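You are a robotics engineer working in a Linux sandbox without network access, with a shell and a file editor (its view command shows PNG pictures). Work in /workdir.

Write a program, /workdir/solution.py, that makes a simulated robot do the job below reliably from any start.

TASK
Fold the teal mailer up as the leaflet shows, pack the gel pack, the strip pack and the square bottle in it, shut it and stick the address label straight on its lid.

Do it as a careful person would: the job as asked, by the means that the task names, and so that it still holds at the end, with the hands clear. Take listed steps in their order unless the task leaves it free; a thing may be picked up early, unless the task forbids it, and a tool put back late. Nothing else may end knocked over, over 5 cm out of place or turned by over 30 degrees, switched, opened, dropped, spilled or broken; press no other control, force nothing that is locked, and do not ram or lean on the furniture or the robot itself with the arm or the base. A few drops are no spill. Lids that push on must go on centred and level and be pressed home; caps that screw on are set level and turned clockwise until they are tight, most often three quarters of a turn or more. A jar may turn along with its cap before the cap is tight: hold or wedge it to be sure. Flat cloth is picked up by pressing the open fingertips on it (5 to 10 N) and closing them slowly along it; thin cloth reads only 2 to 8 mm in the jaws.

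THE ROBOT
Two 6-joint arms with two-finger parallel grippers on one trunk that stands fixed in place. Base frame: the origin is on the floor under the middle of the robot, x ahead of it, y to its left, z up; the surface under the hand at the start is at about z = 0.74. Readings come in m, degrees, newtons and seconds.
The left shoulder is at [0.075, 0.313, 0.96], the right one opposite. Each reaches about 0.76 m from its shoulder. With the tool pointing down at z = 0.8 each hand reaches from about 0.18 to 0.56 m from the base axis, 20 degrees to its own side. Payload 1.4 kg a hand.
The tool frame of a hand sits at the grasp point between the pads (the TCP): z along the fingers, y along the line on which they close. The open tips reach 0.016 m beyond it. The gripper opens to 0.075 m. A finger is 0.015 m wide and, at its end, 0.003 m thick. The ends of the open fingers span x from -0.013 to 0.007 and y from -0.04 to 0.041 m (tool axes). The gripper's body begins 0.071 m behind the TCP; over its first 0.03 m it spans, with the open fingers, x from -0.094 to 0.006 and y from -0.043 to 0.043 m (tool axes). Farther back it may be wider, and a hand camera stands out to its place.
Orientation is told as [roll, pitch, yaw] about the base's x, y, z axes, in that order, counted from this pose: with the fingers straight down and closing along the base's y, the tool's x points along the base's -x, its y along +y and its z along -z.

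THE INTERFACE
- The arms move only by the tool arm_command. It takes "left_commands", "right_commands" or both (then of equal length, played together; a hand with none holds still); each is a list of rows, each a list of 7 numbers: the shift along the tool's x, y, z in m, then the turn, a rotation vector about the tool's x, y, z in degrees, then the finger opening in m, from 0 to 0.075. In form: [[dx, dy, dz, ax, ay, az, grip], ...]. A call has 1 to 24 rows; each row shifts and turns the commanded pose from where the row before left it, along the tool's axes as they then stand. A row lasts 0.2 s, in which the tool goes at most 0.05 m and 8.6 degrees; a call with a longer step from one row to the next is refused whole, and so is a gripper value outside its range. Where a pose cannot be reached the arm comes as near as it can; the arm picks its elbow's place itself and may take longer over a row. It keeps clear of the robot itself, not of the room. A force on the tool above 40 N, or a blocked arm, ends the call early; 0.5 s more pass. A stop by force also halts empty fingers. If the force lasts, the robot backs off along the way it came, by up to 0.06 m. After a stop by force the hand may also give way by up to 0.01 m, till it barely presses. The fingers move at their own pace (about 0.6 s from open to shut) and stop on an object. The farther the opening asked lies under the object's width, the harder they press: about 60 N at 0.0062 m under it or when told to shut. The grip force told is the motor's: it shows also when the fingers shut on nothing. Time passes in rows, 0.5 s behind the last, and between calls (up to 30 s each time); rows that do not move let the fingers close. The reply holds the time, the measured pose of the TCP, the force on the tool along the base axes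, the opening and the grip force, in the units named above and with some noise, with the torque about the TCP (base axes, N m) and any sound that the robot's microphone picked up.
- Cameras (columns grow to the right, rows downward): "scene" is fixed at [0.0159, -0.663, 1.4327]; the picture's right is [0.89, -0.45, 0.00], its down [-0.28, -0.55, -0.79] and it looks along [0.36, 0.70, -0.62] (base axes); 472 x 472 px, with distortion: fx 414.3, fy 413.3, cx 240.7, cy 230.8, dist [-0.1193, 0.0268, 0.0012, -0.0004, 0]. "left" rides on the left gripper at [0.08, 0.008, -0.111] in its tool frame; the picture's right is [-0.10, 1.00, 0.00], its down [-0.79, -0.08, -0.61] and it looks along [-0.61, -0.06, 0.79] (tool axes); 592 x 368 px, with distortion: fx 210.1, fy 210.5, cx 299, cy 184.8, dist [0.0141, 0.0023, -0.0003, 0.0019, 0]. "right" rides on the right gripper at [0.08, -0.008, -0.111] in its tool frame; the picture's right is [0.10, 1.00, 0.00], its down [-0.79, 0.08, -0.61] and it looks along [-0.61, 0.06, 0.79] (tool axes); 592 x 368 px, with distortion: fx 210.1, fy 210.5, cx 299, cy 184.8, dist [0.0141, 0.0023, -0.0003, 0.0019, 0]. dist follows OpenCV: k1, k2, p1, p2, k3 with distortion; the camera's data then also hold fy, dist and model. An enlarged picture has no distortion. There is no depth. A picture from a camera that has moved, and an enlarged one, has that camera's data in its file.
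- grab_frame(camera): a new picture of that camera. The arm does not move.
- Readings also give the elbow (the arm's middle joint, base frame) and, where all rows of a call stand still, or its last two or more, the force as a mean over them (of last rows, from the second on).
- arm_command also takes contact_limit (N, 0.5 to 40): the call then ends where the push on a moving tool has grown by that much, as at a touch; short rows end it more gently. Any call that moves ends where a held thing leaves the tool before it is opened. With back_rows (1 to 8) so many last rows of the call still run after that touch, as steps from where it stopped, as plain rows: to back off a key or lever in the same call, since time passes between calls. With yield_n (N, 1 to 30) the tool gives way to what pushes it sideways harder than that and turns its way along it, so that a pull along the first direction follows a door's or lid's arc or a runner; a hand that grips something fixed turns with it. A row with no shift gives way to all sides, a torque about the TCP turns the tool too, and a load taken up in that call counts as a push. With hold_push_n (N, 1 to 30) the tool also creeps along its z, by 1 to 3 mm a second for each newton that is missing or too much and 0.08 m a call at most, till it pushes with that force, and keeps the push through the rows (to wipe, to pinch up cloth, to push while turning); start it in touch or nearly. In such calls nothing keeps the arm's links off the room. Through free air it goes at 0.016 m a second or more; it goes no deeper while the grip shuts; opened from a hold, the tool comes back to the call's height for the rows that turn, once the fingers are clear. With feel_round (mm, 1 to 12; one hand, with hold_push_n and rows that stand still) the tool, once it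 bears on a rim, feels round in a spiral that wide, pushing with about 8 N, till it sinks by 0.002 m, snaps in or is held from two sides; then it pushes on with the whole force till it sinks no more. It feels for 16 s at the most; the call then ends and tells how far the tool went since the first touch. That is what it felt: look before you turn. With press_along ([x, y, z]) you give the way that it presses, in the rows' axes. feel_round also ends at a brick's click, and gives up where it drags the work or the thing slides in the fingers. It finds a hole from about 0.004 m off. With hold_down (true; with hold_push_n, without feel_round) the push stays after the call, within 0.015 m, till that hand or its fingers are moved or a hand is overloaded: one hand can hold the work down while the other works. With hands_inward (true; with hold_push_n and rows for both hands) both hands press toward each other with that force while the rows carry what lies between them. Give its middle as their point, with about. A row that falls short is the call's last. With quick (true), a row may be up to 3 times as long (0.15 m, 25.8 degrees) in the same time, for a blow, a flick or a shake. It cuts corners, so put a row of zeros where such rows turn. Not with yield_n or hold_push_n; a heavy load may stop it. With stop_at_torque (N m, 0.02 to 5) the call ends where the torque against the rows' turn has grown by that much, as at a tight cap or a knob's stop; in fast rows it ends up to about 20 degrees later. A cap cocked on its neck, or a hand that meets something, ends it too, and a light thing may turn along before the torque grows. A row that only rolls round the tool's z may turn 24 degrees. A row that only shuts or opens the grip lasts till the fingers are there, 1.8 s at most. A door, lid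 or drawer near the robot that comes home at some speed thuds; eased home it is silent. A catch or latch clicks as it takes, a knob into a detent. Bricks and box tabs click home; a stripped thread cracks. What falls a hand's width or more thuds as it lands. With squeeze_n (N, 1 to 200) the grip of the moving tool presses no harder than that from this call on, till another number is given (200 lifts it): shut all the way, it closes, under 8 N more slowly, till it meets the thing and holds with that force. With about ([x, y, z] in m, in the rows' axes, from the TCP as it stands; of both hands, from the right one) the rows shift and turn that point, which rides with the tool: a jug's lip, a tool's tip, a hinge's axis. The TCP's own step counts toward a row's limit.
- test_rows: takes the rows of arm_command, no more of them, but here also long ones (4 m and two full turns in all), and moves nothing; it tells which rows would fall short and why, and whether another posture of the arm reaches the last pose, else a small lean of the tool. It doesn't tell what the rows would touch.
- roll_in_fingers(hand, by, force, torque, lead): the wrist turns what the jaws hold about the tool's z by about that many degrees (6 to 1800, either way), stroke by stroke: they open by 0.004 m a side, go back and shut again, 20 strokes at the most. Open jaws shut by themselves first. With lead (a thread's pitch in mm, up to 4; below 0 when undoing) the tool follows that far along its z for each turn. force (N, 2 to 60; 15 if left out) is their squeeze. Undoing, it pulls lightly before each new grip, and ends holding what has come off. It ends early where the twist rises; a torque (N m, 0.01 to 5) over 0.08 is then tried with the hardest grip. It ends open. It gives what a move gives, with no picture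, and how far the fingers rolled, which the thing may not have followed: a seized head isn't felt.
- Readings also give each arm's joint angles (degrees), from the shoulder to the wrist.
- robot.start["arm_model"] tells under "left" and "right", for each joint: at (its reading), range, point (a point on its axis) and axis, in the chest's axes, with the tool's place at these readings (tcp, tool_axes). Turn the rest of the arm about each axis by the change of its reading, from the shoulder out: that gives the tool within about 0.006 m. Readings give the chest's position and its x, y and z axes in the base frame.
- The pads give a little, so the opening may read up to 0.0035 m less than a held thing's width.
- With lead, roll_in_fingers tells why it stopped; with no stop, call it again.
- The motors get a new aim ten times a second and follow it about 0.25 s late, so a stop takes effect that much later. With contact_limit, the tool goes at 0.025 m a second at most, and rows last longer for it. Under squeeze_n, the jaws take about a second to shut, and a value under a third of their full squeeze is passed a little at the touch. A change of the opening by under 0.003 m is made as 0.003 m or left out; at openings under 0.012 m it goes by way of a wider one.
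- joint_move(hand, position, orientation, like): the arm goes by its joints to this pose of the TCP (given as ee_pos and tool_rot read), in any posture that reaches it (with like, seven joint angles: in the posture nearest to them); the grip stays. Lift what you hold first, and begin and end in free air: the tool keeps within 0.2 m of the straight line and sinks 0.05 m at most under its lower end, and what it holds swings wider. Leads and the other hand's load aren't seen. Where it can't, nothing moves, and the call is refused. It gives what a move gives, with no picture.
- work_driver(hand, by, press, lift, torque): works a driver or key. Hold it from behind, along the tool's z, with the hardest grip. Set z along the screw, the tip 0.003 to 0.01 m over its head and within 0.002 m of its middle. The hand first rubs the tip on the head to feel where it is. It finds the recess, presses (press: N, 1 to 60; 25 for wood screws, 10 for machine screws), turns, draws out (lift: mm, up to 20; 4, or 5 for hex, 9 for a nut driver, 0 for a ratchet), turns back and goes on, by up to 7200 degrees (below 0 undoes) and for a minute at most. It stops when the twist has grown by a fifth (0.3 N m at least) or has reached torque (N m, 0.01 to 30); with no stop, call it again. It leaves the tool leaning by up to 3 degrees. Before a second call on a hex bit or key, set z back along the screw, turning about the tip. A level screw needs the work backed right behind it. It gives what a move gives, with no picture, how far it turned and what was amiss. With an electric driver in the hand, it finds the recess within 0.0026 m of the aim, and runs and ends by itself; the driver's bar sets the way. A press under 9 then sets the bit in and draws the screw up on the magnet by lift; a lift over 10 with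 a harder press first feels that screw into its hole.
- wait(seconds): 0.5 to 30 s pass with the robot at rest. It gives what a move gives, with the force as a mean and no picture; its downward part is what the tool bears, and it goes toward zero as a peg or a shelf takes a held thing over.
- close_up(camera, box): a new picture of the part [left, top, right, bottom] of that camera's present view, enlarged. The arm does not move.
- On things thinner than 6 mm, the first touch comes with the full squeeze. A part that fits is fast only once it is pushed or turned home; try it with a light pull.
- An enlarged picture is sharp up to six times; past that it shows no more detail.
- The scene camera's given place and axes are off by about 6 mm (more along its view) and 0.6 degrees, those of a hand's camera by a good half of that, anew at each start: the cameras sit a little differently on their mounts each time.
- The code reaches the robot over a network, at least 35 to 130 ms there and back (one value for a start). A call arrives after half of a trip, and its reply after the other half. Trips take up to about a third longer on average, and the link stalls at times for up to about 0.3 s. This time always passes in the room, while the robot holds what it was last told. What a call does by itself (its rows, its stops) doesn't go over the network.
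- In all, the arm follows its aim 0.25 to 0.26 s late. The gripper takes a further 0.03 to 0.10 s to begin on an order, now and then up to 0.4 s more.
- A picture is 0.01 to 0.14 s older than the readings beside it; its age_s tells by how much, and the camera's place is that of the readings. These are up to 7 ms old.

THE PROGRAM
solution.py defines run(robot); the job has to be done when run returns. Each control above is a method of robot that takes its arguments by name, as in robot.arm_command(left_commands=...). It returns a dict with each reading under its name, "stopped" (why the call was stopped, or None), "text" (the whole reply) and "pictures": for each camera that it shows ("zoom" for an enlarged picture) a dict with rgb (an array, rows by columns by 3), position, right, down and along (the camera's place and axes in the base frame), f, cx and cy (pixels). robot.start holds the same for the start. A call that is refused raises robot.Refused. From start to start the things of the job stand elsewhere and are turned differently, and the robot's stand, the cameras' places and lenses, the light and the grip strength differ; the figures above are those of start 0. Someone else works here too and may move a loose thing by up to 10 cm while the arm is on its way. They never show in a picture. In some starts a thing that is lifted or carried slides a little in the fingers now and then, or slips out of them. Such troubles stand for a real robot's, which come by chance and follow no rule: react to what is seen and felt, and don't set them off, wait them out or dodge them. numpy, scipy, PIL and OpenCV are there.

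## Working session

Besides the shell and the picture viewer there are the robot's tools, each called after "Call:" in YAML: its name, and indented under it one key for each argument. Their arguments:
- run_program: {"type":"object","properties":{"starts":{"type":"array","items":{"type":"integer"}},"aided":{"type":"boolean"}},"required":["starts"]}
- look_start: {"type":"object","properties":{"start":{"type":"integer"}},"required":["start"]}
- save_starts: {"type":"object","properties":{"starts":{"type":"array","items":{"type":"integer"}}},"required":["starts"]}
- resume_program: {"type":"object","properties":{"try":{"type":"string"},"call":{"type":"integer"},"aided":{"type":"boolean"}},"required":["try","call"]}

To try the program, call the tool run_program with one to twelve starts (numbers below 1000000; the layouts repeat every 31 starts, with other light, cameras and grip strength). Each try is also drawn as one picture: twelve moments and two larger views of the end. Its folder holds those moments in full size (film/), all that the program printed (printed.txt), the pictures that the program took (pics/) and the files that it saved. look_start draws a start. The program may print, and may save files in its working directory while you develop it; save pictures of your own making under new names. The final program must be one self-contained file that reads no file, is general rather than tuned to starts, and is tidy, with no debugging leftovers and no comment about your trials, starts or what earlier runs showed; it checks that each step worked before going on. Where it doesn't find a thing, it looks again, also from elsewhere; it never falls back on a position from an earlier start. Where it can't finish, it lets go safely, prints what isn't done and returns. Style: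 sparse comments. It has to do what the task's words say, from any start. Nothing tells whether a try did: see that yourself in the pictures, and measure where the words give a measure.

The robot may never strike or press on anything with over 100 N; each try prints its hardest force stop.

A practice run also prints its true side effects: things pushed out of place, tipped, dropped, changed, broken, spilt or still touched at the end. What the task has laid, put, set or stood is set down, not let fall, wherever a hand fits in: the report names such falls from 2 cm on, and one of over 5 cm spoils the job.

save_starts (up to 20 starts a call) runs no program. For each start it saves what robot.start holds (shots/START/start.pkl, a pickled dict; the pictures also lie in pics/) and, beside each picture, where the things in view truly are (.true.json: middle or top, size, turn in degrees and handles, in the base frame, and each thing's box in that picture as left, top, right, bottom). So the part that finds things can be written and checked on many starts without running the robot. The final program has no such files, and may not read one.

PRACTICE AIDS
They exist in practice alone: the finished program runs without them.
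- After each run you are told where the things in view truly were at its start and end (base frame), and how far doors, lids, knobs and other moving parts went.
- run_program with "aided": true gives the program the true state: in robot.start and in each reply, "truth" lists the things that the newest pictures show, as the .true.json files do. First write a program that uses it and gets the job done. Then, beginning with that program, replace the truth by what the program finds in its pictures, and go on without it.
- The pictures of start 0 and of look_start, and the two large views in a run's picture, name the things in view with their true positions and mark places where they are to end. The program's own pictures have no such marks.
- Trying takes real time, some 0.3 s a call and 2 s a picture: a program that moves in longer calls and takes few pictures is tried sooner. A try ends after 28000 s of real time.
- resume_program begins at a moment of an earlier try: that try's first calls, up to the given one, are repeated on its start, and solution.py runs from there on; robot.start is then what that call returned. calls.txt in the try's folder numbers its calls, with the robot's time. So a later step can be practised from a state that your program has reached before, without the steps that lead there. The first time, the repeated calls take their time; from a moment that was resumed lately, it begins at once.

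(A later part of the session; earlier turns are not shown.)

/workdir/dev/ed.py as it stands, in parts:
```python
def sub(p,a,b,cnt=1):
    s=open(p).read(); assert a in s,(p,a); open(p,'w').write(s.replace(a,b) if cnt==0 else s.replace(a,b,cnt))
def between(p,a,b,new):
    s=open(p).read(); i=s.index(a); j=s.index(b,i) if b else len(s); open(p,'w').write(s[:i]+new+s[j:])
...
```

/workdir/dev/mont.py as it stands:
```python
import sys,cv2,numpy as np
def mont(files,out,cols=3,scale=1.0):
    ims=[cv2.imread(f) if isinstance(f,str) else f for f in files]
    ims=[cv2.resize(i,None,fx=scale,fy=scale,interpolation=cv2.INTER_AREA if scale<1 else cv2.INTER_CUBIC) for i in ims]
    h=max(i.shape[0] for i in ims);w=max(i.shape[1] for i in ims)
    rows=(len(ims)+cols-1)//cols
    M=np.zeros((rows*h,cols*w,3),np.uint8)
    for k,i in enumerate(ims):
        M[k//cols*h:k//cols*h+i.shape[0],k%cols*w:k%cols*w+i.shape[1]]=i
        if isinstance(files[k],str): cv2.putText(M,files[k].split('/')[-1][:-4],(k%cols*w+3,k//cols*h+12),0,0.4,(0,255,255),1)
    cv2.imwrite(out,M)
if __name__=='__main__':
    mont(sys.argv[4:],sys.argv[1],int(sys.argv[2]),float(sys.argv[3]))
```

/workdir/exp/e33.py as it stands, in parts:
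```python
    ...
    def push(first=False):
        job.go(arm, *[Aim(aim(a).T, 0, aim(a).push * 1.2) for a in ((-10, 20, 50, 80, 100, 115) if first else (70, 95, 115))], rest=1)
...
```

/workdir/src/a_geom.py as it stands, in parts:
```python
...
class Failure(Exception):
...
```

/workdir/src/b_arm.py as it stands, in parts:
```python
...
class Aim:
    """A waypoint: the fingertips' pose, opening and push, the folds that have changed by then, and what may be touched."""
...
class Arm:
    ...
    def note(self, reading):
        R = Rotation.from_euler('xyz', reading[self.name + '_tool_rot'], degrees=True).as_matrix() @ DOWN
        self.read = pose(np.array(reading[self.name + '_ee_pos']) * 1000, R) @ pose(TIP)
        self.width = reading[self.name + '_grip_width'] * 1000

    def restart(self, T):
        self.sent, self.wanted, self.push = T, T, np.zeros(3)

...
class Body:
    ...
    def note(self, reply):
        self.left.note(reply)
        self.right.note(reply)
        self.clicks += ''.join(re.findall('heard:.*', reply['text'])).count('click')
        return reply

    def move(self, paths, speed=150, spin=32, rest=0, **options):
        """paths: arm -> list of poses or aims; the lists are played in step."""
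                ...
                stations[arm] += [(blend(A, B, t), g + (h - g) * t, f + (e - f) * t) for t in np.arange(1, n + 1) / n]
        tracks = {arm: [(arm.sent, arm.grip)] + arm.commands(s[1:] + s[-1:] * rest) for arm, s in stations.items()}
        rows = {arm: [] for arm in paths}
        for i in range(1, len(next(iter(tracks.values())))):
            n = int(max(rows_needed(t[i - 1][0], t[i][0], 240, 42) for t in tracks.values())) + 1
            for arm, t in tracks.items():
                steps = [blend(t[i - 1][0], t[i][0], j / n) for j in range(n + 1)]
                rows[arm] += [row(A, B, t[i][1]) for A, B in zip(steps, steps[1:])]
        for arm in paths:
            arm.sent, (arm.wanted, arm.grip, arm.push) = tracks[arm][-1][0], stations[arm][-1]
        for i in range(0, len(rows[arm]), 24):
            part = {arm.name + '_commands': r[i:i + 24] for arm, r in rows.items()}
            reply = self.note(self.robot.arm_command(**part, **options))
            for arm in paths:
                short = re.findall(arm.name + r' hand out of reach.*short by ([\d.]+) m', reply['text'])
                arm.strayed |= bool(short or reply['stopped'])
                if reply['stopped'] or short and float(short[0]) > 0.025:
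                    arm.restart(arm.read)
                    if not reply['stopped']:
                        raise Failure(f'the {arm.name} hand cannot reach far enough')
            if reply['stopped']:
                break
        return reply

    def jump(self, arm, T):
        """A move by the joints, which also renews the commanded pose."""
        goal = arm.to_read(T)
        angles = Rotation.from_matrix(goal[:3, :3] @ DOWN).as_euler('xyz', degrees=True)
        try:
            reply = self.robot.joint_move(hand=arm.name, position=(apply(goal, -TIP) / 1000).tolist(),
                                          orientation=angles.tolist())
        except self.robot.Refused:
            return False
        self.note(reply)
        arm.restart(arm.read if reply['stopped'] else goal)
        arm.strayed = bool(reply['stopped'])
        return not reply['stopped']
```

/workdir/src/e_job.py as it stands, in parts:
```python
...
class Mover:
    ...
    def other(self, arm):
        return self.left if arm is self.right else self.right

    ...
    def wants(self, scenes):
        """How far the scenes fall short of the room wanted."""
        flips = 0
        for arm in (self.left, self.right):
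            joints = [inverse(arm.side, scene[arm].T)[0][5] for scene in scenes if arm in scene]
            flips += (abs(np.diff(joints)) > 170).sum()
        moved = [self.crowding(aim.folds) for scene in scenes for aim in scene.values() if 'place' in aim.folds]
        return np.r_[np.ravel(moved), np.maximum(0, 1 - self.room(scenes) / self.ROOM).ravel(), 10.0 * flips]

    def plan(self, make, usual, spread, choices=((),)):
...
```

```bash
cd /workdir && cat src/g_lid.py exp/e39.py dev/devtools.py dev/build.py dev/dry.py dev/show.sh dev/logs.sh dev/ed.py dev/lib.py; cat runs/062*/calls.txt | tail -8
```

```text
# ---------------------------------------------------------------- the lid

class Comb:
    """A hand that comes over a crease: one fingertip folds the panel toward the other, which stays behind its parent."""

    def __init__(self, name, flip, along, slant):
        self.name, self.flip, self.along, self.slant = name, flip, along, slant

    def aim(self, place, folds, angle, radius, tilt, width, back=0):
        parent, at, out, _ = PANELS[self.name]
        side = abs(np.cross(out, Z))
        inward, closing = Z * cos(angle) - out * sin(angle), Z * cos(tilt) + out * sin(tilt)
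        z = (Z * sin(tilt) - out * cos(tilt)) * cos(self.slant) - side * sin(self.slant)
        tip = at + side * self.along + radius * (out * cos(angle) + Z * sin(angle)) - HALF * inward
        tip = tip - closing * (width / 2 + 3 * (inward @ closing > 0))
        frame = place @ frames(folds)[parent]
        T = frame @ pose(tip, np.c_[np.cross(self.flip * closing, z), self.flip * closing, z])
        return Aim(backed(T, back), width, frame[:3, :3] @ inward, {**folds, self.name: max(0, angle), 'place': place},
                   family(parent) if angle > -10 else ())


class Closer(Folder):
    # The fold, the fingertip's distance from the crease, the hand's tilt and its opening.
    WING = np.array([(-25, 38, 15, 14), (5, 36, 15, 14), (45, 34, 12, 30), (90, 33, 5, 52), (125, 34, 0, 46),
                     (155, 36, 0, 28), (176, 36, 0, 7)], float)
    FLAP = np.array([(-22, 42, 15, 30), (5, 40, 15, 30), (45, 36, 15, 44), (85, 31, 15, 48), (112, 28, 15, 36)], float)

    AJAR = 18

    def lid_at(self, angle):
        return {'back': self.sight.folds['back'], 'lid': angle}

    def comb_aim(self, comb, table, stage, lid=0, **more):
        values = (np.interp(stage, 10 * np.arange(len(table)), column) for column in table.T)
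        return comb.aim(self.sight.place, self.lid_at(lid), *values, **more)

    def pressing(self, aim, force):
        return Aim(aim.T, 0, -Z * force, aim.folds, aim.touch)

    def wing_scenes(self, s, *stance):
        comb = Comb(('wing', s), *stance)
        return [self.comb_aim(comb, self.WING, 0, back=40)] + [self.comb_aim(comb, self.WING, k) for k in (0, 30, 60)]

    def take_lid(self, arm):
        s, place = arm.side, self.sight.place

        def taking(flip, along, slant):
            pinch = Pinch('lid', flip, -s * along, 86, -s * slant)
            return [{arm: pinch.aim(place, self.lid_at(0), 40, back=back)} for back in (75, 0)]

        before, there = (scene[arm] for scene in self.plan_scenes(taking, (55, 35), (20, 25), ((1,), (-1,))))
        self.travel(arm, before, there)
        self.go(arm, Aim(there.T, 0), rest=3)
        self.go(arm, self.pressing(there, 8))

    def fold_wing(self, s):
        """Folds a wing flat on the lid and keeps both pinched."""
        arm = self.arm_at(s)

        def combing(*stance):
            return [{arm: aim} for aim in self.wing_scenes(s, *stance)]

        stance = self.plan(combing, (172, 35), (10, 20), ((1,), (-1,)))
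        comb = Comb(('wing', s), *stance)
        before, start = self.wing_scenes(s, *stance)[:2]
        self.travel(arm, before, start.T)
        snap(self, 'start', (arm.name,), arm=arm)
        effort = 2
        for stage in (10, 15, 20, 30, 40, 50):
            effort = self.follow(arm, lambda stage: self.comb_aim(comb, self.WING, stage), (stage,), effort, 5)
            if stage > 15: snap(self, f'wing{stage}', (arm.name,), arm=arm)
        shut = self.comb_aim(comb, self.WING, 60)
        self.go(arm, Aim(arm.goal, 0), Aim(shut.T, 0), rest=3)
        snap(self, 'squeezed', ('scene', arm.name), arm=arm)
        self.sight.expect(('wing', s), 176, 3)
        self.go(arm, self.pressing(shut, 8))
        return comb

    def leave_wing(self, s):
        arm = self.arm_at(s)
        self.go(arm, Aim(arm.goal, 0), Aim(arm.goal, 24), rest=2)
        ahead = self.way((0, -1, 0))
        self.go(arm, Aim(shifted(backed(arm.goal, 15), ahead * 12), 50), Aim(shifted(backed(arm.goal, 50), ahead * 20), 70),
                Aim(shifted(backed(arm.goal, 95), ahead * 20), 70), speed=80)
        self.sight.expect(('wing', s), 97, 8)
        snap(self, 'wing', ('scene', arm.name), arm=arm)

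    def shutting_aim(self, comb, lid):
        tilt = 15 + (lid - self.AJAR) * 40 / 52
        return comb.aim(self.sight.place, self.lid_at(lid), 112, 28, tilt, 28 / cos(tilt))

    def fold_flap(self, held):
        arm = self.right
        self.go(self.left, *[self.pressing(self.comb_aim(held, self.WING, 60, lid), 8) for lid in (9, self.AJAR)], speed=60)
        self.sight.expect('lid', self.AJAR, 4)
        snap(self, 'ajar', ('right',), arm=self.left)

        def aim_at(stage):
            return self.comb_aim(comb, self.FLAP, stage, self.AJAR)

        def combing(*stance):
            comb = Comb('flap', *stance)
            aims = [self.comb_aim(comb, self.FLAP, k, self.AJAR, back=back) for k, back in ((0, 20), (0, 0), (40, 0))]
            return [{arm: aim} for aim in aims] + [{arm: self.shutting_aim(comb, 70), self.left: Aim(self.rest_pose(self.left), 0)}]

        stance = self.plan(combing, (20, 15), (25, 25), ((1,), (-1,)))
        comb = Comb('flap', *stance)
        before, start = (scene[arm] for scene in combing(*stance)[:2])
        self.travel(arm, before, start.T)
        effort = 3
        for stage in (10, 15, 20, 30, 40, 40):
            effort = self.follow(arm, aim_at, (stage,), effort, 9)
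            snap(self, f'flap{stage}', (arm.name,), arm=arm)
        self.sight.expect('flap', 110, 6)
        return comb, effort

    def shut(self, comb, effort):
        arm, holder, place = self.right, self.left, self.sight.place

        def steadying(y, yaw, lean, toward):
            T = place @ sided(-1, hand((99, y, 60), yaw, lean, toward))
            return [{holder: Aim(T, 24, -Z * 12, touch=side_parts(-1)), arm: self.shutting_aim(comb, lid)} for lid in (self.AJAR, 70)]

        held = self.plan_scenes(steadying, (-15, 0, 35, 180), (20, 15, 10, 25))[0][holder]
        self.travel(holder, Aim(shifted(held.T, self.way((-15, 0, 25))), 24), shifted(held.T, Z * 6))
        self.go(holder, Aim(held.T, 24, -Z * 2), Aim(held.T, 24, -Z * 4), held, speed=25)
        snap(self, 'steady', ('scene', 'left'), arm=holder)
        force = 2.0
        for lid in (26, 36, 46, 54, 60, 66, 72):
            aim = self.shutting_aim(comb, lid)
            inward, closing = unit(aim.push), self.way((0, -cos(lid), -sin(lid)))
            aim.push = inward * effort + closing * force
            self.go(arm, aim, speed=60)
            lag = (arm.goal - arm.at)[:3, 3]
            effort = np.clip(effort + 0.8 * arm.stiffness(inward) * (lag @ inward), 0, 9)
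            force = np.clip(force + 0.8 * arm.stiffness(closing) * (lag @ closing), -2, 7)
            log(lid, effort, force)
            snap(self, f'lid{lid}', ('left',), arm=arm)
        save(self, 'tucked')
        for lid, y, lean, width, push in ((72, 0, 0, 75, 2), (82, -10, 0, 75, 3), (90, -20, 0, 75, 4), (90, -35, 0, 75, 8)):
            tip = vec(comb.along, y, 61 + (54 - y) * np.tan(np.radians(90 - lid)))
            R = turn(X * -15) @ place[:3, :3].T @ self.shutting_aim(comb, 70).T[:3, :3]
            self.go(arm, Aim(place @ pose(tip - Y * (width / 2 + 1.5), R), width, -Z * push), speed=50, rest=1)
            snap(self, f'down{lid}', ('left',), arm=arm)
        self.go(arm, shifted(arm.goal, Z * 60), rest=3)
        snap(self, 'free', ('scene', 'left'), arm=arm)


class Job(Closer):
    pass
def experiment(job):
    job.left.strayed = True
    job.park(job.left)
    start, place = job.sight.place, flat(job.edge + 50, 0, -90)
    job.go(job.right, *[job.holding(blend(start, place, t), 0, 4) for t in np.linspace(0, 1, 4)], job.holding(place, 3), rest=1)
    job.sight.expect_place(place, 6)
    job.let_go(job.right, 36, 50)
    job.park(job.right)
    job.look(job.left, job.right, moved=8)
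    save(job, 'tray')
    job.take_lid(job.left)
    job.fold_wing(1)
    job.let_go(job.left, 40, 75)
    held = job.fold_wing(-1)
    save(job, 'wings')
    job.leave_wing(1)
    comb, effort = job.fold_flap(held)
    job.leave_wing(-1)
    job.shut(comb, effort)
import pickle, time, traceback
np.set_printoptions(precision=1, suppress=True, linewidth=200)
_LOG = open('log.txt', 'w')
class Spy:
    def __init__(self, robot):
        self.r = robot; self.start = robot.start; self.Refused = robot.Refused; self.n = 0; self.base = 0; self.truth = {}; self.last = robot.start
        self.take(robot.start)
    def take(self, r):
        self.fresh = {t['name']: t for t in r.get('truth', [])}
        self.truth.update(self.fresh)
    def __getattr__(self, name):
        def call(**k):
            self.n += 1
            r = getattr(self.r, name)(**k)
            self.take(r)
            if 'clock' in r: self.last = r
            odd = [l for l in r['text'].split('\n') if not l.startswith(('left_', 'right_', 'chest', 'clock', 'right joints', 'left joints')) and 'times; it has' not in l and 'stops so far' not in l and l.strip()]
            if (odd or r['stopped']) and name not in ('grab_frame',): log('   !', name, (r['stopped'] or '')[:70], [o[:150] for o in odd if not o.startswith('stopped')])
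            return r
        return call
SPY = None
def log(*a):
    a = [round(float(v), 2) if isinstance(v, (float, np.floating)) else v for v in a]
    print(f'[{SPY.n}]' if SPY else '', *a, file=_LOG, flush=True)
SHORT = {'teal mailer ' + k: v for k, v in {'front wall': 'front', 'back wall': 'back', 'lid': 'lid', 'tuck flap': 'flap'}.items()}
for _s, _n in ((1, 'right'), (-1, 'left')):
    for _k, _v in {'front ear': 'front ear', 'back ear': 'back ear', 'lid wing': 'wing', 'outer wall': 'outer', 'wall top': 'top', 'inner wall': 'inner'}.items():
        SHORT[f'teal mailer {_n} {_k}'] = (_v, _s)
def nm(n): return n if isinstance(n, str) else {'front ear': 'fe', 'back ear': 'be', 'wing': 'w', 'outer': 'o', 'top': 't', 'inner': 'i'}[n[0]] + 'LR'[n[1] > 0]
def true_folds(fresh=True): return {SHORT[k]: t['now'] for k, t in (SPY.fresh if fresh else SPY.truth).items() if k in SHORT}
def truth_line():
    m = SPY.truth.get('teal mailer')
    if not m: return ''
    return f"{m['centre']} {m['yaw']} t{m['tilt']} " + ' '.join(f'{nm(k)}={v:.0f}' for k, v in true_folds().items() if abs(v) > .5)
def state(job, arm):
    B = inv(job.sight.place)
    return f"{arm.name[0]} at {apply(B, arm.at[:3, 3])} goal {apply(B, arm.goal[:3, 3])} F {B[:3, :3] @ arm.force} w {arm.width:.1f}"
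def snap(job, tag, cams=('scene',), focus=None, arm=None):
    got = {}
    for cam in cams:
        if cam == 'scene':
            c, r = focus or ((0, 40, 40), 170)
            shot = job.sight.zoom('scene', apply(job.sight.place, vec(*c) + r * np.vstack([np.eye(3), -np.eye(3)]) * (1, 1, .6)), 0)
        else: shot = job.sight.shoot(cam)
        got.update(SPY.fresh)
        im = np.ascontiguousarray(shot.rgb[..., ::-1]).astype('u1')
        if cam != 'scene': im = np.ascontiguousarray(im[::-1, ::-1])
        cv2.imwrite(f's{SPY.n:03d}_{tag}.jpg', im)
    SPY.fresh = got
    log(tag, truth_line(), '|', state(job, arm) if arm else '')
def save(job, tag):
    d = {k: v for k, v in vars(job).items() if k not in ('robot', 'body', 'left', 'right', 'sight', 'cards')}
    d = {k: ('Pinch', v.name, v.flip, v.along, v.radius, v.slant) if isinstance(v, Pinch) else v for k, v in d.items()}
    pickle.dump(dict(n=SPY.n + SPY.base, job=d, left=vars(job.left), right=vars(job.right), x=job.sight.x, P=job.sight.P, mount=job.sight.mount,
                     pictures={c: {**p, 'rgb': np.asarray(p['rgb']).shape} for c, p in SPY.start['pictures'].items()}), open(f'state_{tag}.pkl', 'wb'))
    log('SAVED', tag)
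def restore(blob):
    import base64
    d = pickle.loads(base64.b64decode(blob))
    SPY.base = d['n']
    r = SPY.wait(seconds=0.5)
    SPY.start = {**r, 'pictures': {c: {**p, 'rgb': np.zeros(p['rgb'], 'u1')} for c, p in d['pictures'].items()}}
    job = Job(SPY)
    vars(job).update({k: Pinch(*v[1:]) if isinstance(v, tuple) and v[:1] == ('Pinch',) else v for k, v in d['job'].items()}); vars(job.left).update(d['left']); vars(job.right).update(d['right'])
    job.sight.mount = d['mount']; job.sight.keep(d['x'], d['P']); job.body.note(r)
    return job
def run(robot):
    global SPY
    SPY = Spy(robot); t0 = time.time()
    try:
        experiment(restore(BLOB) if BLOB else Job(SPY))
    except Exception:
        log(traceback.format_exc()); print('EXC')
    log('real', time.time() - t0, 'cpu', time.process_time())
import os
START = int(os.getcwd().split('start')[-1]) if 'start' in os.getcwd() else 0
def ang(*names): f = true_folds(); return ','.join(f'{f[n]:.0f}' if n in f else '?' for n in names)
def tf(name): return true_folds(False).get(name, 0)
def sync(job, place=True, cam='scene'):
    """take the folds (and the place if it has moved) from the truth"""
    for k, v in true_folds(False).items(): job.sight.expect(k, v, 3)
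    m = SPY.truth['teal mailer']; T = flat(m['centre'][0] * 1000, m['centre'][1] * 1000, m['yaw'])
    d = inv(job.sight.place) @ T
    if np.linalg.norm(d[:2, 3]) > 4 or abs(bearing(d[:, 0])) > 1.6: job.sight.expect_place(T, 3); log('moved', d[:2, 3], bearing(d[:, 0]))
def wrench(job, arm):
    q = inverse(arm.side, arm.read)[0]; given = inverse(arm.side, arm.sent)[0] - q
    tau = (given - FRICTION * arm.slack) * STIFFNESS
    W = np.array([rotvec(forward(arm.side, q + d) @ inv(forward(arm.side, q))) for d in np.eye(6) / 100]) * 100
    s = np.linalg.lstsq(np.c_[levers(arm.side, q), W * 100] / (STIFFNESS * FRICTION)[:, None], tau / (STIFFNESS * FRICTION), rcond=0.02)[0]
    B = job.sight.place[:3, :3].T
    return f"F{B @ s[:3]} M{(B @ s[3:] * 10).round()}cNm ft{(B @ SPY.last[arm.name + '_ft_torque'] * 100).round()} dR{B @ rotvec(arm.goal @ inv(arm.at))} dp{B @ (arm.goal - arm.at)[:3, 3]} w{arm.width:.1f}"
def look(job, cam, spread=6):
    S = job.sight; shot = S.shoot(cam); old = S.place
    for k, v in true_folds(False).items(): S.expect(k, v, 2)
    S.expect_place(S.place, spread); r = S.fit([shot], (14, 10, 6, 4, 3)); d = inv(old) @ S.place
    log('look', cam, r, d[:3, 3], bearing(d[:, 0]))
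def true_things(job, edge):
    job.edge = edge
    for n, size in (('gel pack', (90, 48, 17)), ('strip pack', (85, 36, 17)), ('square bottle', (85, 30, 30))):
        t = SPY.truth.get(n)
        if t: job.things[n] = solid(pose(np.array(t['centre']) * 1000, turn(Z * t['yaw'])), size)
    t = SPY.truth['address label']; T = pose(np.array(t['centre']) * 1000, turn(Z * t['yaw']))
    job.things['feeder'] = solid(T @ pose((0, 25, -37)), (120, 143, 75), 15)
def err(job):
    m = SPY.truth['teal mailer']; d = inv(flat(m['centre'][0] * 1000, m['centre'][1] * 1000, m['yaw'])) @ job.sight.place
    f = job.sight.folds
    return f"err {d[:3, 3]} {bearing(d[:, 0]):.1f} " + ' '.join(f'{nm(k)}={v:.0f}({f[k] - v:+.0f})' for k, v in true_folds(False).items() if abs(v) > 3 or abs(f[k] - v) > 3)
def why(job, scenes):
    out = []; R = job.room(scenes); k = 0
    for i, scene in enumerate(scenes):
        parts = job.obstacles({k: v for aim in scene.values() for k, v in aim.folds.items()})
        for arm, aim in scene.items():
            for c in np.nonzero(R[k] < job.ROOM * 0.6)[0]:
                what = ['reach', 'table', 'trunk', 'casing', 'finger', 'arms'][c]
                me = Posture(arm.side, aim.T, aim.grip)
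                if c == 3: what += ':' + min((g, nm(n) if n in PANELS else str(n), w) for n, p in parts.items() for g, w in ((hand_gaps(aim.T, aim.grip, p)[0], ''), (me.link_gap(p), '*')))[1]
                if c == 4: what += ':' + min((hand_gaps(aim.T, aim.grip, p)[1], nm(n) if n in PANELS else str(n)) for n, p in parts.items() if n not in aim.touch)[1]
                if c == 0: what += str(inverse(arm.side, aim.T)[0].round())
                out.append(f'{i}{arm.name[0]}.{what}={R[k, c]:.0f}')
            k += 1
    return ' '.join(out[:8])
#END
import sys,glob,base64,pickle
src=''.join(open(f).read() for f in sorted(glob.glob('src/*.py')))
blob=None
if len(sys.argv)>2:
    raw=open(sys.argv[2],'rb').read();blob=base64.b64encode(raw);print('resume at call',pickle.loads(raw)['n'])
open('solution.py','w').write(src+open('dev/devtools.py').read()+f'\nBLOB={blob!r}\n'+open(sys.argv[1]).read())
compile(open('solution.py').read(),'s','exec')
"""dry.py exp/eN.py state.pkl : runs an experiment with a perfect fake robot"""
import sys,time
exec(open('/workdir/dev/lib.py').read())
job=offline(sys.argv[2]) if sys.argv[2].endswith('pkl') else blank(*eval(sys.argv[2]))
class Fake:
    start=job.robot.start; Refused=RuntimeError; t=0; truth={}
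    def arm_command(self,**k): Fake.t+=.6+.2*len(k.get('left_commands') or k.get('right_commands')); return dict(stopped=None,text='')
    def wait(self,seconds): Fake.t+=seconds
    def joint_move(self,**k): return dict(stopped=None,text='')
    def grab_frame(self,camera): return self.start
    def close_up(self,camera,box): return dict(pictures=dict(zoom=self.start['pictures'][camera]))
SPY=job.robot=job.body.robot=job.sight.robot=Fake()
def _note(self,r):
    self.clicks+=1
    for a in (self.left,self.right): a.read=a.wanted; a.width=max(3,a.grip)
    return r
Body.note=_note
Sight.fit=lambda self,*a,**k:1
Shot.overlap=lambda self,place,folds:-abs(folds['front']-52)
_move=Body.move
def _mv(self,paths,**k):
    if '-v' in sys.argv:
        n=max(map(len,paths.values()))
        sc=[{a:(lambda m:m if isinstance(m,Aim) else Aim(m))(p[min(i,len(p)-1)]) for a,p in paths.items()} for i in range(n)]
        for s in sc:
            for a,m in s.items():
                if m.grip is None: s[a]=Aim(m.T,a.grip,m.push,m.folds)
        print('   move',sys._getframe(1).f_back.f_lineno,[a.name for a in paths],job.room(sc).min(0).round())
    return _move(self,paths,**k)
Body.move=_mv
exec('def why'+open('/workdir/dev/devtools.py').read().split('def why')[1].split('#END')[0])
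exec('def nm'+open('/workdir/dev/devtools.py').read().split('def nm')[1].split('\n')[0])
snap=lambda *a,**k:None
err=truth_line=state=wrench=ang=lambda *a,**k:''
def true_things(job,edge): job.edge=edge
def save(job,tag):
    d={k:('Pinch',v.name,v.flip,v.along,v.radius,v.slant) if isinstance(v,Pinch) else v for k,v in vars(job).items() if k not in ('robot','body','left','right','sight','cards')}
    pickle.dump(dict(n=0,job=d,left=vars(job.left),right=vars(job.right),x=job.sight.x,P=job.sight.P,mount=job.sight.mount),open(f'/tmp/dry_{tag}.pkl','wb'))
_log=log
def log(*a):
    if a[0] not in ('follow','look'): _log(*a)
exec(open(sys.argv[1]).read())
t0=time.time()
try: experiment(job)
finally: print('robot time',round(Fake.t),'cpu',round(time.time()-t0,1))
#!/bin/bash
# usage: show.sh [start] [cols] [scale] [glob]
cd /workdir; d=$(ls -d runs/*_start${1:-*} | sort | tail -1); echo $d; date +%T; sed -E 's/ (fe|be|o|t|i)[LR]=(79|8[0-9]|9[0-9]|10[01])//g; s/ +/ /g' $d/log.txt | cut -c1-${W:-260}
ls $d/${4:-s*}.jpg >/dev/null 2>&1 && python3 dev/mont.py pics/m.png ${2:-5} ${3:-0.65} $d/${4:-s*}.jpg
#!/bin/bash
# usage: logs.sh [grep -v pattern]; logs of the newest run
cd /workdir; n=$(ls runs | sort | tail -1 | cut -d_ -f1); date +%T
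for d in runs/${n}_*; do echo "== $d"; grep -Ev "${1:-\] (calib|fit|blank) }" $d/log.txt | cut -c1-${W:-220}; done
def sub(p,a,b,cnt=1):
    s=open(p).read(); assert a in s,(p,a); open(p,'w').write(s.replace(a,b) if cnt==0 else s.replace(a,b,cnt))
def between(p,a,b,new):
    s=open(p).read(); i=s.index(a); j=s.index(b,i) if b else len(s); open(p,'w').write(s[:i]+new+s[j:])
A,B,M,R,D,E,F=('/workdir/src/'+n+'.py' for n in 'a_geom b_arm c_model c_room d_sight e_job f_fold'.split())
G='/workdir/src/g_lid.py'
import glob,pickle,sys
exec(''.join(open(f).read() for f in sorted(glob.glob('/workdir/src/*.py'))))
np.set_printoptions(precision=1,suppress=True,linewidth=200)
def offline(path):
    d=pickle.load(open(path,'rb'));st=pickle.load(open('/workdir/shots/0/start.pkl','rb'))
    job=Job(type('R',(),dict(start=st)))
    vars(job).update({k: Pinch(*v[1:]) if isinstance(v, tuple) and v[:1] == ('Pinch',) else v for k, v in d['job'].items()}); vars(job.left).update(d['left']); vars(job.right).update(d['right'])
    job.sight.mount=d['mount'];job.sight.keep(d['x'],d['P']);return job
def log(*a): print(*[round(float(v),2) if isinstance(v,(float,np.floating)) else v for v in a])
def blank(x=450,y=0,yaw=-90,folds={}):
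    job=Job(type('R',(),dict(start=pickle.load(open('/workdir/shots/0/start.pkl','rb')))))
    job.sight.expect_place(flat(x,y,yaw),1)
    for k,v in folds.items(): job.sight.expect(k,v,1)
    for a in (job.left,job.right): a.restart(job.rest_pose(a));a.read=a.wanted;a.grip=0
    return job
311 448.1 s grab_frame
312 449.3 s arm_command
313 449.4 s grab_frame
314 450.6 s arm_command
315 450.6 s grab_frame
316 452.4 s arm_command
317 452.5 s close_up
318 452.6 s grab_frame
```

```bash
cd /workdir && grep -h '!' runs/06[0-2]*/log.txt | cut -c1-330 | head -30; python3 - <<'E'
exec(open('dev/ed.py').read())
between(B,"            for arm in paths:\n                short =","        return reply\n\n    def jump","""            if reply['stopped']:
                break
            for arm in paths:
                short = re.findall(arm.name + r' hand out of reach.*short by ([\\d.]+) m', reply['text'])
                arm.strayed |= bool(short)
                if short and float(short[0]) > 0.025:
                    arm.restart(arm.read)
                    raise Failure(f'the {arm.name} hand cannot reach far enough')
""")
sub(B,"""        self.left.note(reply)
        self.right.note(reply)
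""","""        for arm in (self.left, self.right):
            arm.note(reply)
            if reply['stopped']:
                arm.restart(arm.read)
                arm.strayed = True
""")
sub(B,"""        self.note(reply)
        arm.restart(arm.read if reply['stopped'] else goal)
        arm.strayed = bool(reply['stopped'])
        return not reply['stopped']""","""        arm.restart(goal)
        arm.strayed = False
        return not self.note(reply)['stopped']""")
sub('exp/e39.py',"    job.left.strayed = True\n","    job.left.strayed = True\n    job.right.restart(job.right.read); job.right.strayed = True\n")
E
python3 dev/build.py exp/e39.py runs/060_start6/state_left.pkl
```

```text
[20]    ! arm_command stopped in row 5 (left hand): the held thing left the tool; the comman []
[25]    ! arm_command stopped in row 3 (left hand): the force on the tool passed its limit a ['heard: click, click']
[25]    ! arm_command stopped in row 15 (left hand): the force on the tool passed its limit  []
[27]    ! arm_command stopped in row 9 (left hand): the held thing left the tool; the comman []
resume at call 216
```

```bash
cd /workdir && python3 - <<'E'
exec(open('dev/ed.py').read())
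sub(B,"""        for i in range(0, len(rows[arm]), 24):
""","""        holders = {other: [Aim(other.goal, other.grip, other.push)] for other in (self.left, self.right)
                   if other not in paths and other.push.any()}
        for i in range(0, len(rows[arm]), 24):
""")
sub(B,"""            if reply['stopped']:
                break
            for arm in paths:""","""            if reply['stopped']:
                if holders:
                    self.move(holders)
                break
            for arm in paths:""")
E
python3 dev/build.py exp/e39.py runs/060_start6/state_left.pkl
```

```text
resume at call 216
```

Call:
resume_program:
  try: "060_start6"
  call: 216
  aided: true

```text
start 6: the program ran to its end; ended at 452 s after 102 calls; force stops 0; side effects: wj mailer on the floor; picture: runs/063_start6/film.png
truly, at the start (base frame, m): teal mailer middle [0.43, -0.059, 0.741], turned -93.0 degrees; gel pack middle [0.517, 0.254, 0.748], turned 119.0 degrees; teal mailer inside top [0.434, -0.059, 0.743], turned -93.0 degrees; strip pack middle [0.413, 0.264, 0.748], turned 61.0 degrees; square bottle middle [0.606, 0.359, 0.755], turned 9.0 degrees; address label middle [0.503, -0.371, 0.815], turned -95.0 degrees; teal mailer right front ear middle [0.343, -0.173, 0.741], turned to -0.0 degrees (shut 90.0, open 0.0); teal mailer front wall middle [0.348, -0.055, 0.741], turned to -0.0 degrees (shut 90.0, open 0.0); teal mailer right outer wall middle [0.424, -0.186, 0.741], turned to -0.0 degrees (shut 90.0, open 0.0); teal mailer right wall top middle [0.422, -0.218, 0.741], turned to 0.0 degrees (shut 90.0, open 0.0); teal mailer right inner wall middle [0.421, -0.25, 0.741], turned to 0.0 degrees (shut 90.0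, open 0.0); teal mailer left front ear middle [0.354, 0.064, 0.741], turned to -0.0 degrees (shut 90.0, open 0.0); teal mailer right back ear middle [0.506, -0.181, 0.741], turned to 0.0 degrees (shut 90.0, open 0.0); teal mailer back wall middle [0.513, -0.063, 0.741], turned to -0.0 degrees (shut 90.0, open 0.0); teal mailer left outer wall middle [0.436, 0.069, 0.741], turned to -0.0 degrees (shut 90.0, open 0.0); teal mailer left wall top middle [0.438, 0.101, 0.741], turned to 0.0 degrees (shut 90.0, open 0.0)
truly, at the end (base frame, m): gel pack middle [0.516, 0.255, 0.748], turned 120.0 degrees; strip pack middle [0.442, 0.304, 0.748], turned 81.0 degrees; square bottle middle [0.606, 0.359, 0.755], turned 9.0 degrees; address label middle [0.503, -0.371, 0.815], turned -95.0 degrees; label feeder middle [0.54, -0.374, 0.777], turned -95.0 degrees
truly, parts that move: teal mailer right front ear turns from 90 (shut) to 0 (open) degrees: -0 at the start, -0 to 89.5 on the way, 89.5 at the end; teal mailer front wall turns from 90 (shut) to 0 (open) degrees: -0 at the start, -0 to 89.4 on the way, 89.4 at the end; teal mailer right outer wall turns from 90 (shut) to 0 (open) degrees: -0 at the start, -0 to 90 on the way, 89.6 at the end; teal mailer right wall top turns from 90 (shut) to 0 (open) degrees: 0 at the start, 0 to 80.3 on the way, 80.2 at the end; teal mailer right inner wall turns from 90 (shut) to 0 (open) degrees: 0 at the start, 0 to 100.1 on the way, 99 at the end; teal mailer left front ear turns from 90 (shut) to 0 (open) degrees: -0 at the start, -0 to 89.5 on the way, 89.5 at the end; teal mailer right back ear turns from 90 (shut) to 0 (open) degrees: 0 at the start, 0 to 89.5 on the way, 89.5 at the end; teal mailer back wall turns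 from 90 (shut) to 0 (open) degrees: -0 at the start, -0 to 91.3 on the way, 91.2 at the end
```

```bash
cd /workdir && W=190 dev/show.sh 6 7 0.45
```

```text
runs/063_start6
00:36:37
[11] look 0.55 err [ 0.5 3. -0. ] 0.1(+1)(+10)(-9)(-0)(+10)(-10)(-0)(+1) front=89(-4) back=89(-1)(+0)
[11] SAVED tray
[11] plan taking [-1. 55. 35.] [ 17. 177. 248. 17. 20. 50.] 0.55 
[14] plan combing [ -1. 164. 54.] [ 4. 103. 227. 10. 11. 50.] 1.2 
[16] start [0.403, 0.003, 0.742] -90.0 t0 wL=-1 lid=-1 | r at [118.8 86.2 113.7] goal [118.2 85.6 110.5] F [-1.1 0.1 -0.5] w 13.7
[17] follow 10 -4.41 1.23 r at [120.1 62. 107.4] goal [120.4 66.6 111.3] F [-0.5 -1.2 0.4] w 13.6
[18] follow 15 4.18 2.0 r at [118.8 61.8 107.9] goal [116.1 58.7 111.6] F [-2.1 -1.3 -0.3] w 21.5
[19] follow 20 6.75 3.47 r at [112.9 59.1 108.9] goal [108.4 53.2 111.8] F [-3.5 -2.4 -0.5] w 29.3
[20] wing20 [0.399, 0.006, 0.742] -92.0 t0 wR=15 wL=-1 lid=-2 | r at [112.9 59.1 108.9] goal [108.4 53.2 111.8] F [-3.5 -2.4 -0.5] w 29.3
[21] follow 30 3.72 4.48 r at [ 96.8 66.9 111.2] goal [ 86.2 51.5 111.9] F [-7.3 -1.9 -1.3] w 51.7
[22] wing30 [0.397, 0.007, 0.742] -93.0 t0 wR=36 wL=-1 lid=-2 | r at [ 96.8 66.9 111.2] goal [ 86.2 51.5 111.9] F [-7.3 -1.9 -1.3] w 51.7
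[23] follow 40 -3.55 3.51 r at [ 75.3 78.4 117.7] goal [ 68.7 52.9 111.9] F [-5.6 -1.3 -0.9] w 45.5
[24] wing40 [0.396, 0.009, 0.742] -92.0 t0 wR=35 wL=-1 lid=-3 back=90 | r at [ 75.3 78.4 117.7] goal [ 68.7 52.9 111.9] F [-5.6 -1.3 -0.9] w 45.5
[25] follow 50 -7.55 1.51 r at [ 61.3 81.3 121.3] goal [ 55. 56. 111.7] F [-3.4 -1.2 -1.2] w 28.3
[26] wing50 [0.396, 0.009, 0.742] -92.0 t0 wR=16 wL=-1 lid=-3 back=90 | r at [ 61.3 81.3 121.3] goal [ 55. 56. 111.7] F [-3.4 -1.2 -1.2] w 28.3
[29] squeezed [0.396, 0.009, 0.742] -92.0 t0 wR=16 wL=-1 lid=-3 back=90 | r at [ 55.3 67.8 116.6] goal [ 51.2 58.1 111.6] F [-2.6 -1.1 -1.6] w 0.0
[32] plan combing [ 1. 165. 53.] [ 5. 103. 231. 11. 11. 50.] 1.14 
[32] route left 15.04 [ -1. 135. 283. 50. 15. 50.]
[35] start [0.391, 0.011, 0.741] -95.0 t0 wR=16 wL=-1 back=90 | l at [-117.7 83.4 107.1] goal [-118.2 85.6 110.9] F [0.2 0.1 0.5] w 14.2
[36] follow 10 -10.52 0.5 l at [-119.1 56. 107.8] goal [-120.4 66.6 111.7] F [ 0. -0.1 0.6] w 14.2
[37] follow 15 -3.23 0.5 l at [-114.3 55.9 107.9] goal [-116.1 58.8 112. ] F [0.2 0.2 0.6] w 22.2
[38] follow 20 -2.57 0.5 l at [-107.1 49.8 109.5] goal [-108.4 53.2 112.3] F [ 0.4 -0.2 0.2] w 30.2
[39] wing20 [0.38, 0.012, 0.741] -90.0 t0 wL=1 wR=16 back=90 | l at [-107.1 49.8 109.5] goal [-108.4 53.2 112.3] F [ 0.4 -0.2 0.2] w 30.2
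[40] follow 30 -1.04 0.5 l at [-84.7 50.6 111. ] goal [-86.2 51.5 112.3] F [ 0.5 0. -0. ] w 51.6
[41] wing30 [0.373, 0.011, 0.741] -85.0 t0 wR=16 wL=2 lid=1 flap=-1 back=90 | l at [-84.7 50.6 111. ] goal [-86.2 51.5 112.3] F [ 0.5 0. -0. ] w 51.6
[42] follow 40 -2.26 0.5 l at [-66.8 54.1 112.2] goal [-68.7 52.9 112.3] F [ 0.5 0.4 -0.7] w 45.6
[43] wing40 [0.371, 0.009, 0.741] -84.0 t0 wR=16 wL=2 lid=1 flap=-1 back=90 | l at [-66.8 54.1 112.2] goal [-68.7 52.9 112.3] F [ 0.5 0.4 -0.7] w 45.6
[44] follow 50 -3.64 0.5 l at [-52.7 59.4 116.3] goal [-55. 56. 112.2] F [ 0.9 0.7 -1.7] w 27.6
[45] wing50 [0.37, 0.008, 0.741] -84.0 t0 wR=16 lid=1 wL=2 flap=-1 back=90 | l at [-52.7 59.4 116.3] goal [-55. 56. 112.2] F [ 0.9 0.7 -1.7] w 27.6
[48] squeezed [0.37, 0.008, 0.741] -84.0 t0 wR=16 lid=1 wL=2 flap=-1 back=90 | l at [-50.7 57.9 111.9] goal [-51.2 58.1 112.1] F [ 0.5 0.1 -0.9] w 0.0
[49] SAVED wings
[53] wing [0.367, 0.008, 0.741] -87.0 t0 wL=1 lid=1 wR=16 back=90 flap=-1 front=89 | r at [108.7 39.2 186. ] goal [107.6 41.2 188. ] F [0.8 0.1 1.2] w 70.4
[55] ajar [0.369, 0.008, 0.742] -85.0 t3 wL=7 lid=13 back=91 wR=16 flap=-1 front=89 | l at [-64.6 27.7 83.3] goal [-51.2 41.7 110. ] F [ 2. 0.9 -4.8] w 0.0
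[55] plan combing [ 1. 39. 33.] [ 21. 101. 93. 50. 14. 23.] 1.09 
[58] follow 10 -23.54 0.5 r at [ 43.8 11.5 189.8] goal [ 39. 33.7 197.8] F [-0.4 -0.2 0.3] w 29.7
[59] flap10 [0.369, 0.008, 0.742] -85.0 t3 wL=7 flap=-1 lid=13 back=91 wR=16 front=89 | r at [ 43.8 11.5 189.8] goal [ 39. 33.7 197.8] F [-0.4 -0.2 0.3] w 29.7
[60] follow 15 -4.71 0.5 r at [ 41.6 22.4 186.5] goal [ 39. 26.3 189.7] F [-0.2 0.3 0. ] w 36.7
[61] flap15 [0.369, 0.008, 0.742] -85.0 t3 wL=7 lid=13 flap=-1 back=91 wR=16 front=89 | r at [ 41.6 22.4 186.5] goal [ 39. 26.3 189.7] F [-0.2 0.3 0. ] w 36.7
[62] follow 20 -2.09 0.5 r at [ 40.2 19.2 177.3] goal [ 39. 22.7 178.8] F [-0.4 0.2 -0.3] w 43.7
[63] flap20 [0.369, 0.008, 0.742] -85.0 t3 wL=7 flap=-1 lid=13 back=91 wR=16 front=89 | r at [ 40.2 19.2 177.3] goal [ 39. 22.7 178.8] F [-0.4 0.2 -0.3] w 43.7
[64] follow 30 1.36 0.89 r at [ 39.5 21.5 157. ] goal [ 39. 21.6 155.6] F [-1.2 0.3 -2.8] w 46.7
[65] flap30 [0.367, 0.008, 0.742] -86.0 t3 wL=7 lid=13 wR=16 back=91 | r at [ 39.5 21.5 157. ] goal [ 39. 21.6 155.6] F [-1.2 0.3 -2.8] w 46.7
[66] follow 40 -1.47 0.5 r at [ 40. 23.5 142.4] goal [ 39. 23.3 143.9] F [-0.8 0.4 -1.8] w 35.7
[67] flap40 [0.367, 0.008, 0.742] -86.0 t3 wL=7 wR=16 lid=13 back=91 | r at [ 40. 23.5 142.4] goal [ 39. 23.3 143.9] F [-0.8 0.4 -1.8] w 35.7
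[68] follow 40 -0.99 0.5 r at [ 39.8 22.4 142.5] goal [ 39. 23.3 143.9] F [-0.5 0.1 -0.6] w 35.7
[69] flap40 [0.367, 0.008, 0.742] -86.0 t3 wL=7 wR=16 lid=13 back=91 | r at [ 39.8 22.4 142.5] goal [ 39. 23.3 143.9] F [-0.5 0.1 -0.6] w 35.7
[71] ! arm_command ['heard: thud, thud']
[73] wing [0.906, 0.344, 0.001] -46.0 t0 | l at [-108.2 1.1 182. ] goal [-107.8 1.2 183.5] F [-1.8 -1. 2.1] w 69.6
[73] plan steadying [-15. 0. 35. 180.] [ 16. 58. 134. 40. 7. 50.] 0.55 
[77] steady [0.906, 0.344, 0.001] -46.0 t0 | l at [-121.2 -36.3 20.4] goal [-99. -15. 60.] F [ 0.6 -0.2 -1.9] w 24.0
[78] 26 1.42 0.39
[79] lid26 [0.906, 0.344, 0.001] -46.0 t0 | r at [ 43.1 -5.4 127.9] goal [ 39. 9.1 136.4] F [-0. 0.2 -0.4] w 29.7
[80] 36 0.62 0.42
[81] lid36 [0.906, 0.344, 0.001] -46.0 t0 | r at [ 41.4 0.4 121.9] goal [ 39. -2.3 125.1] F [0. 0.1 0.1] w 32.7
[82] 46 0.53 0.19
[83] lid46 [0.906, 0.344, 0.001] -46.0 t0 | r at [ 41.3 -11.6 109.2] goal [ 39. -11. 112.] F [-0. 0.1 0.1] w 35.7
[84] 54 0.26 0.13
[85] lid54 [0.906, 0.344, 0.001] -46.0 t0 | r at [ 40.9 -14.1 98.8] goal [ 39. -15.6 100.5] F [-0.4 0.4 -0.2] w 38.7
[86] 60 0.23 -0.02
[87] lid60 [0.906, 0.344, 0.001] -46.0 t0 | r at [ 41. -17.7 89.9] goal [ 39. -17.6 91.6] F [-0.4 0.5 -0.7] w 41.7
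[88] 66 0.0 0.41
[89] lid66 [0.906, 0.344, 0.001] -46.0 t0 | r at [ 39.4 -15.7 85.6] goal [ 39. -18.2 82.4] F [-1.6 1.4 -3.4] w 45.7
[90] 72 0.34 -0.06
[91] lid72 [0.906, 0.344, 0.001] -46.0 t0 | r at [ 41.7 -20.3 70.5] goal [ 39. -17.1 73.4] F [-1.4 1. -3.3] w 50.7
[91] SAVED tucked
[93] down72 [0.906, 0.344, 0.001] -46.0 t0 | r at [ 44.7 -42.8 72.8] goal [ 39. -39. 78.5] F [ 0. -0.3 0.1] w 75.0
[95] down82 [0.906, 0.344, 0.001] -46.0 t0 | r at [ 47. -56.5 61.2] goal [ 39. -49. 70.] F [-0.9 0.3 -1.5] w 75.0
[97] down90 [0.906, 0.344, 0.001] -46.0 t0 | r at [ 48.8 -68.9 49.5] goal [ 39. -59. 61.] F [-0.4 0.3 -1.1] w 75.0
[99] down90 [0.906, 0.344, 0.001] -46.0 t0 | r at [ 60.9 -92. 38.1] goal [ 39. -74. 61.] F [ 0.2 -0.1 0. ] w 75.0
[102] free [0.906, 0.344, 0.001] -46.0 t0 | r at [ 39.4 -75.3 121.4] goal [ 39. -74. 121.] F [ 0.1 -0.2 1.4] w 75.0
[102] real 147.91 cpu 11.26
```

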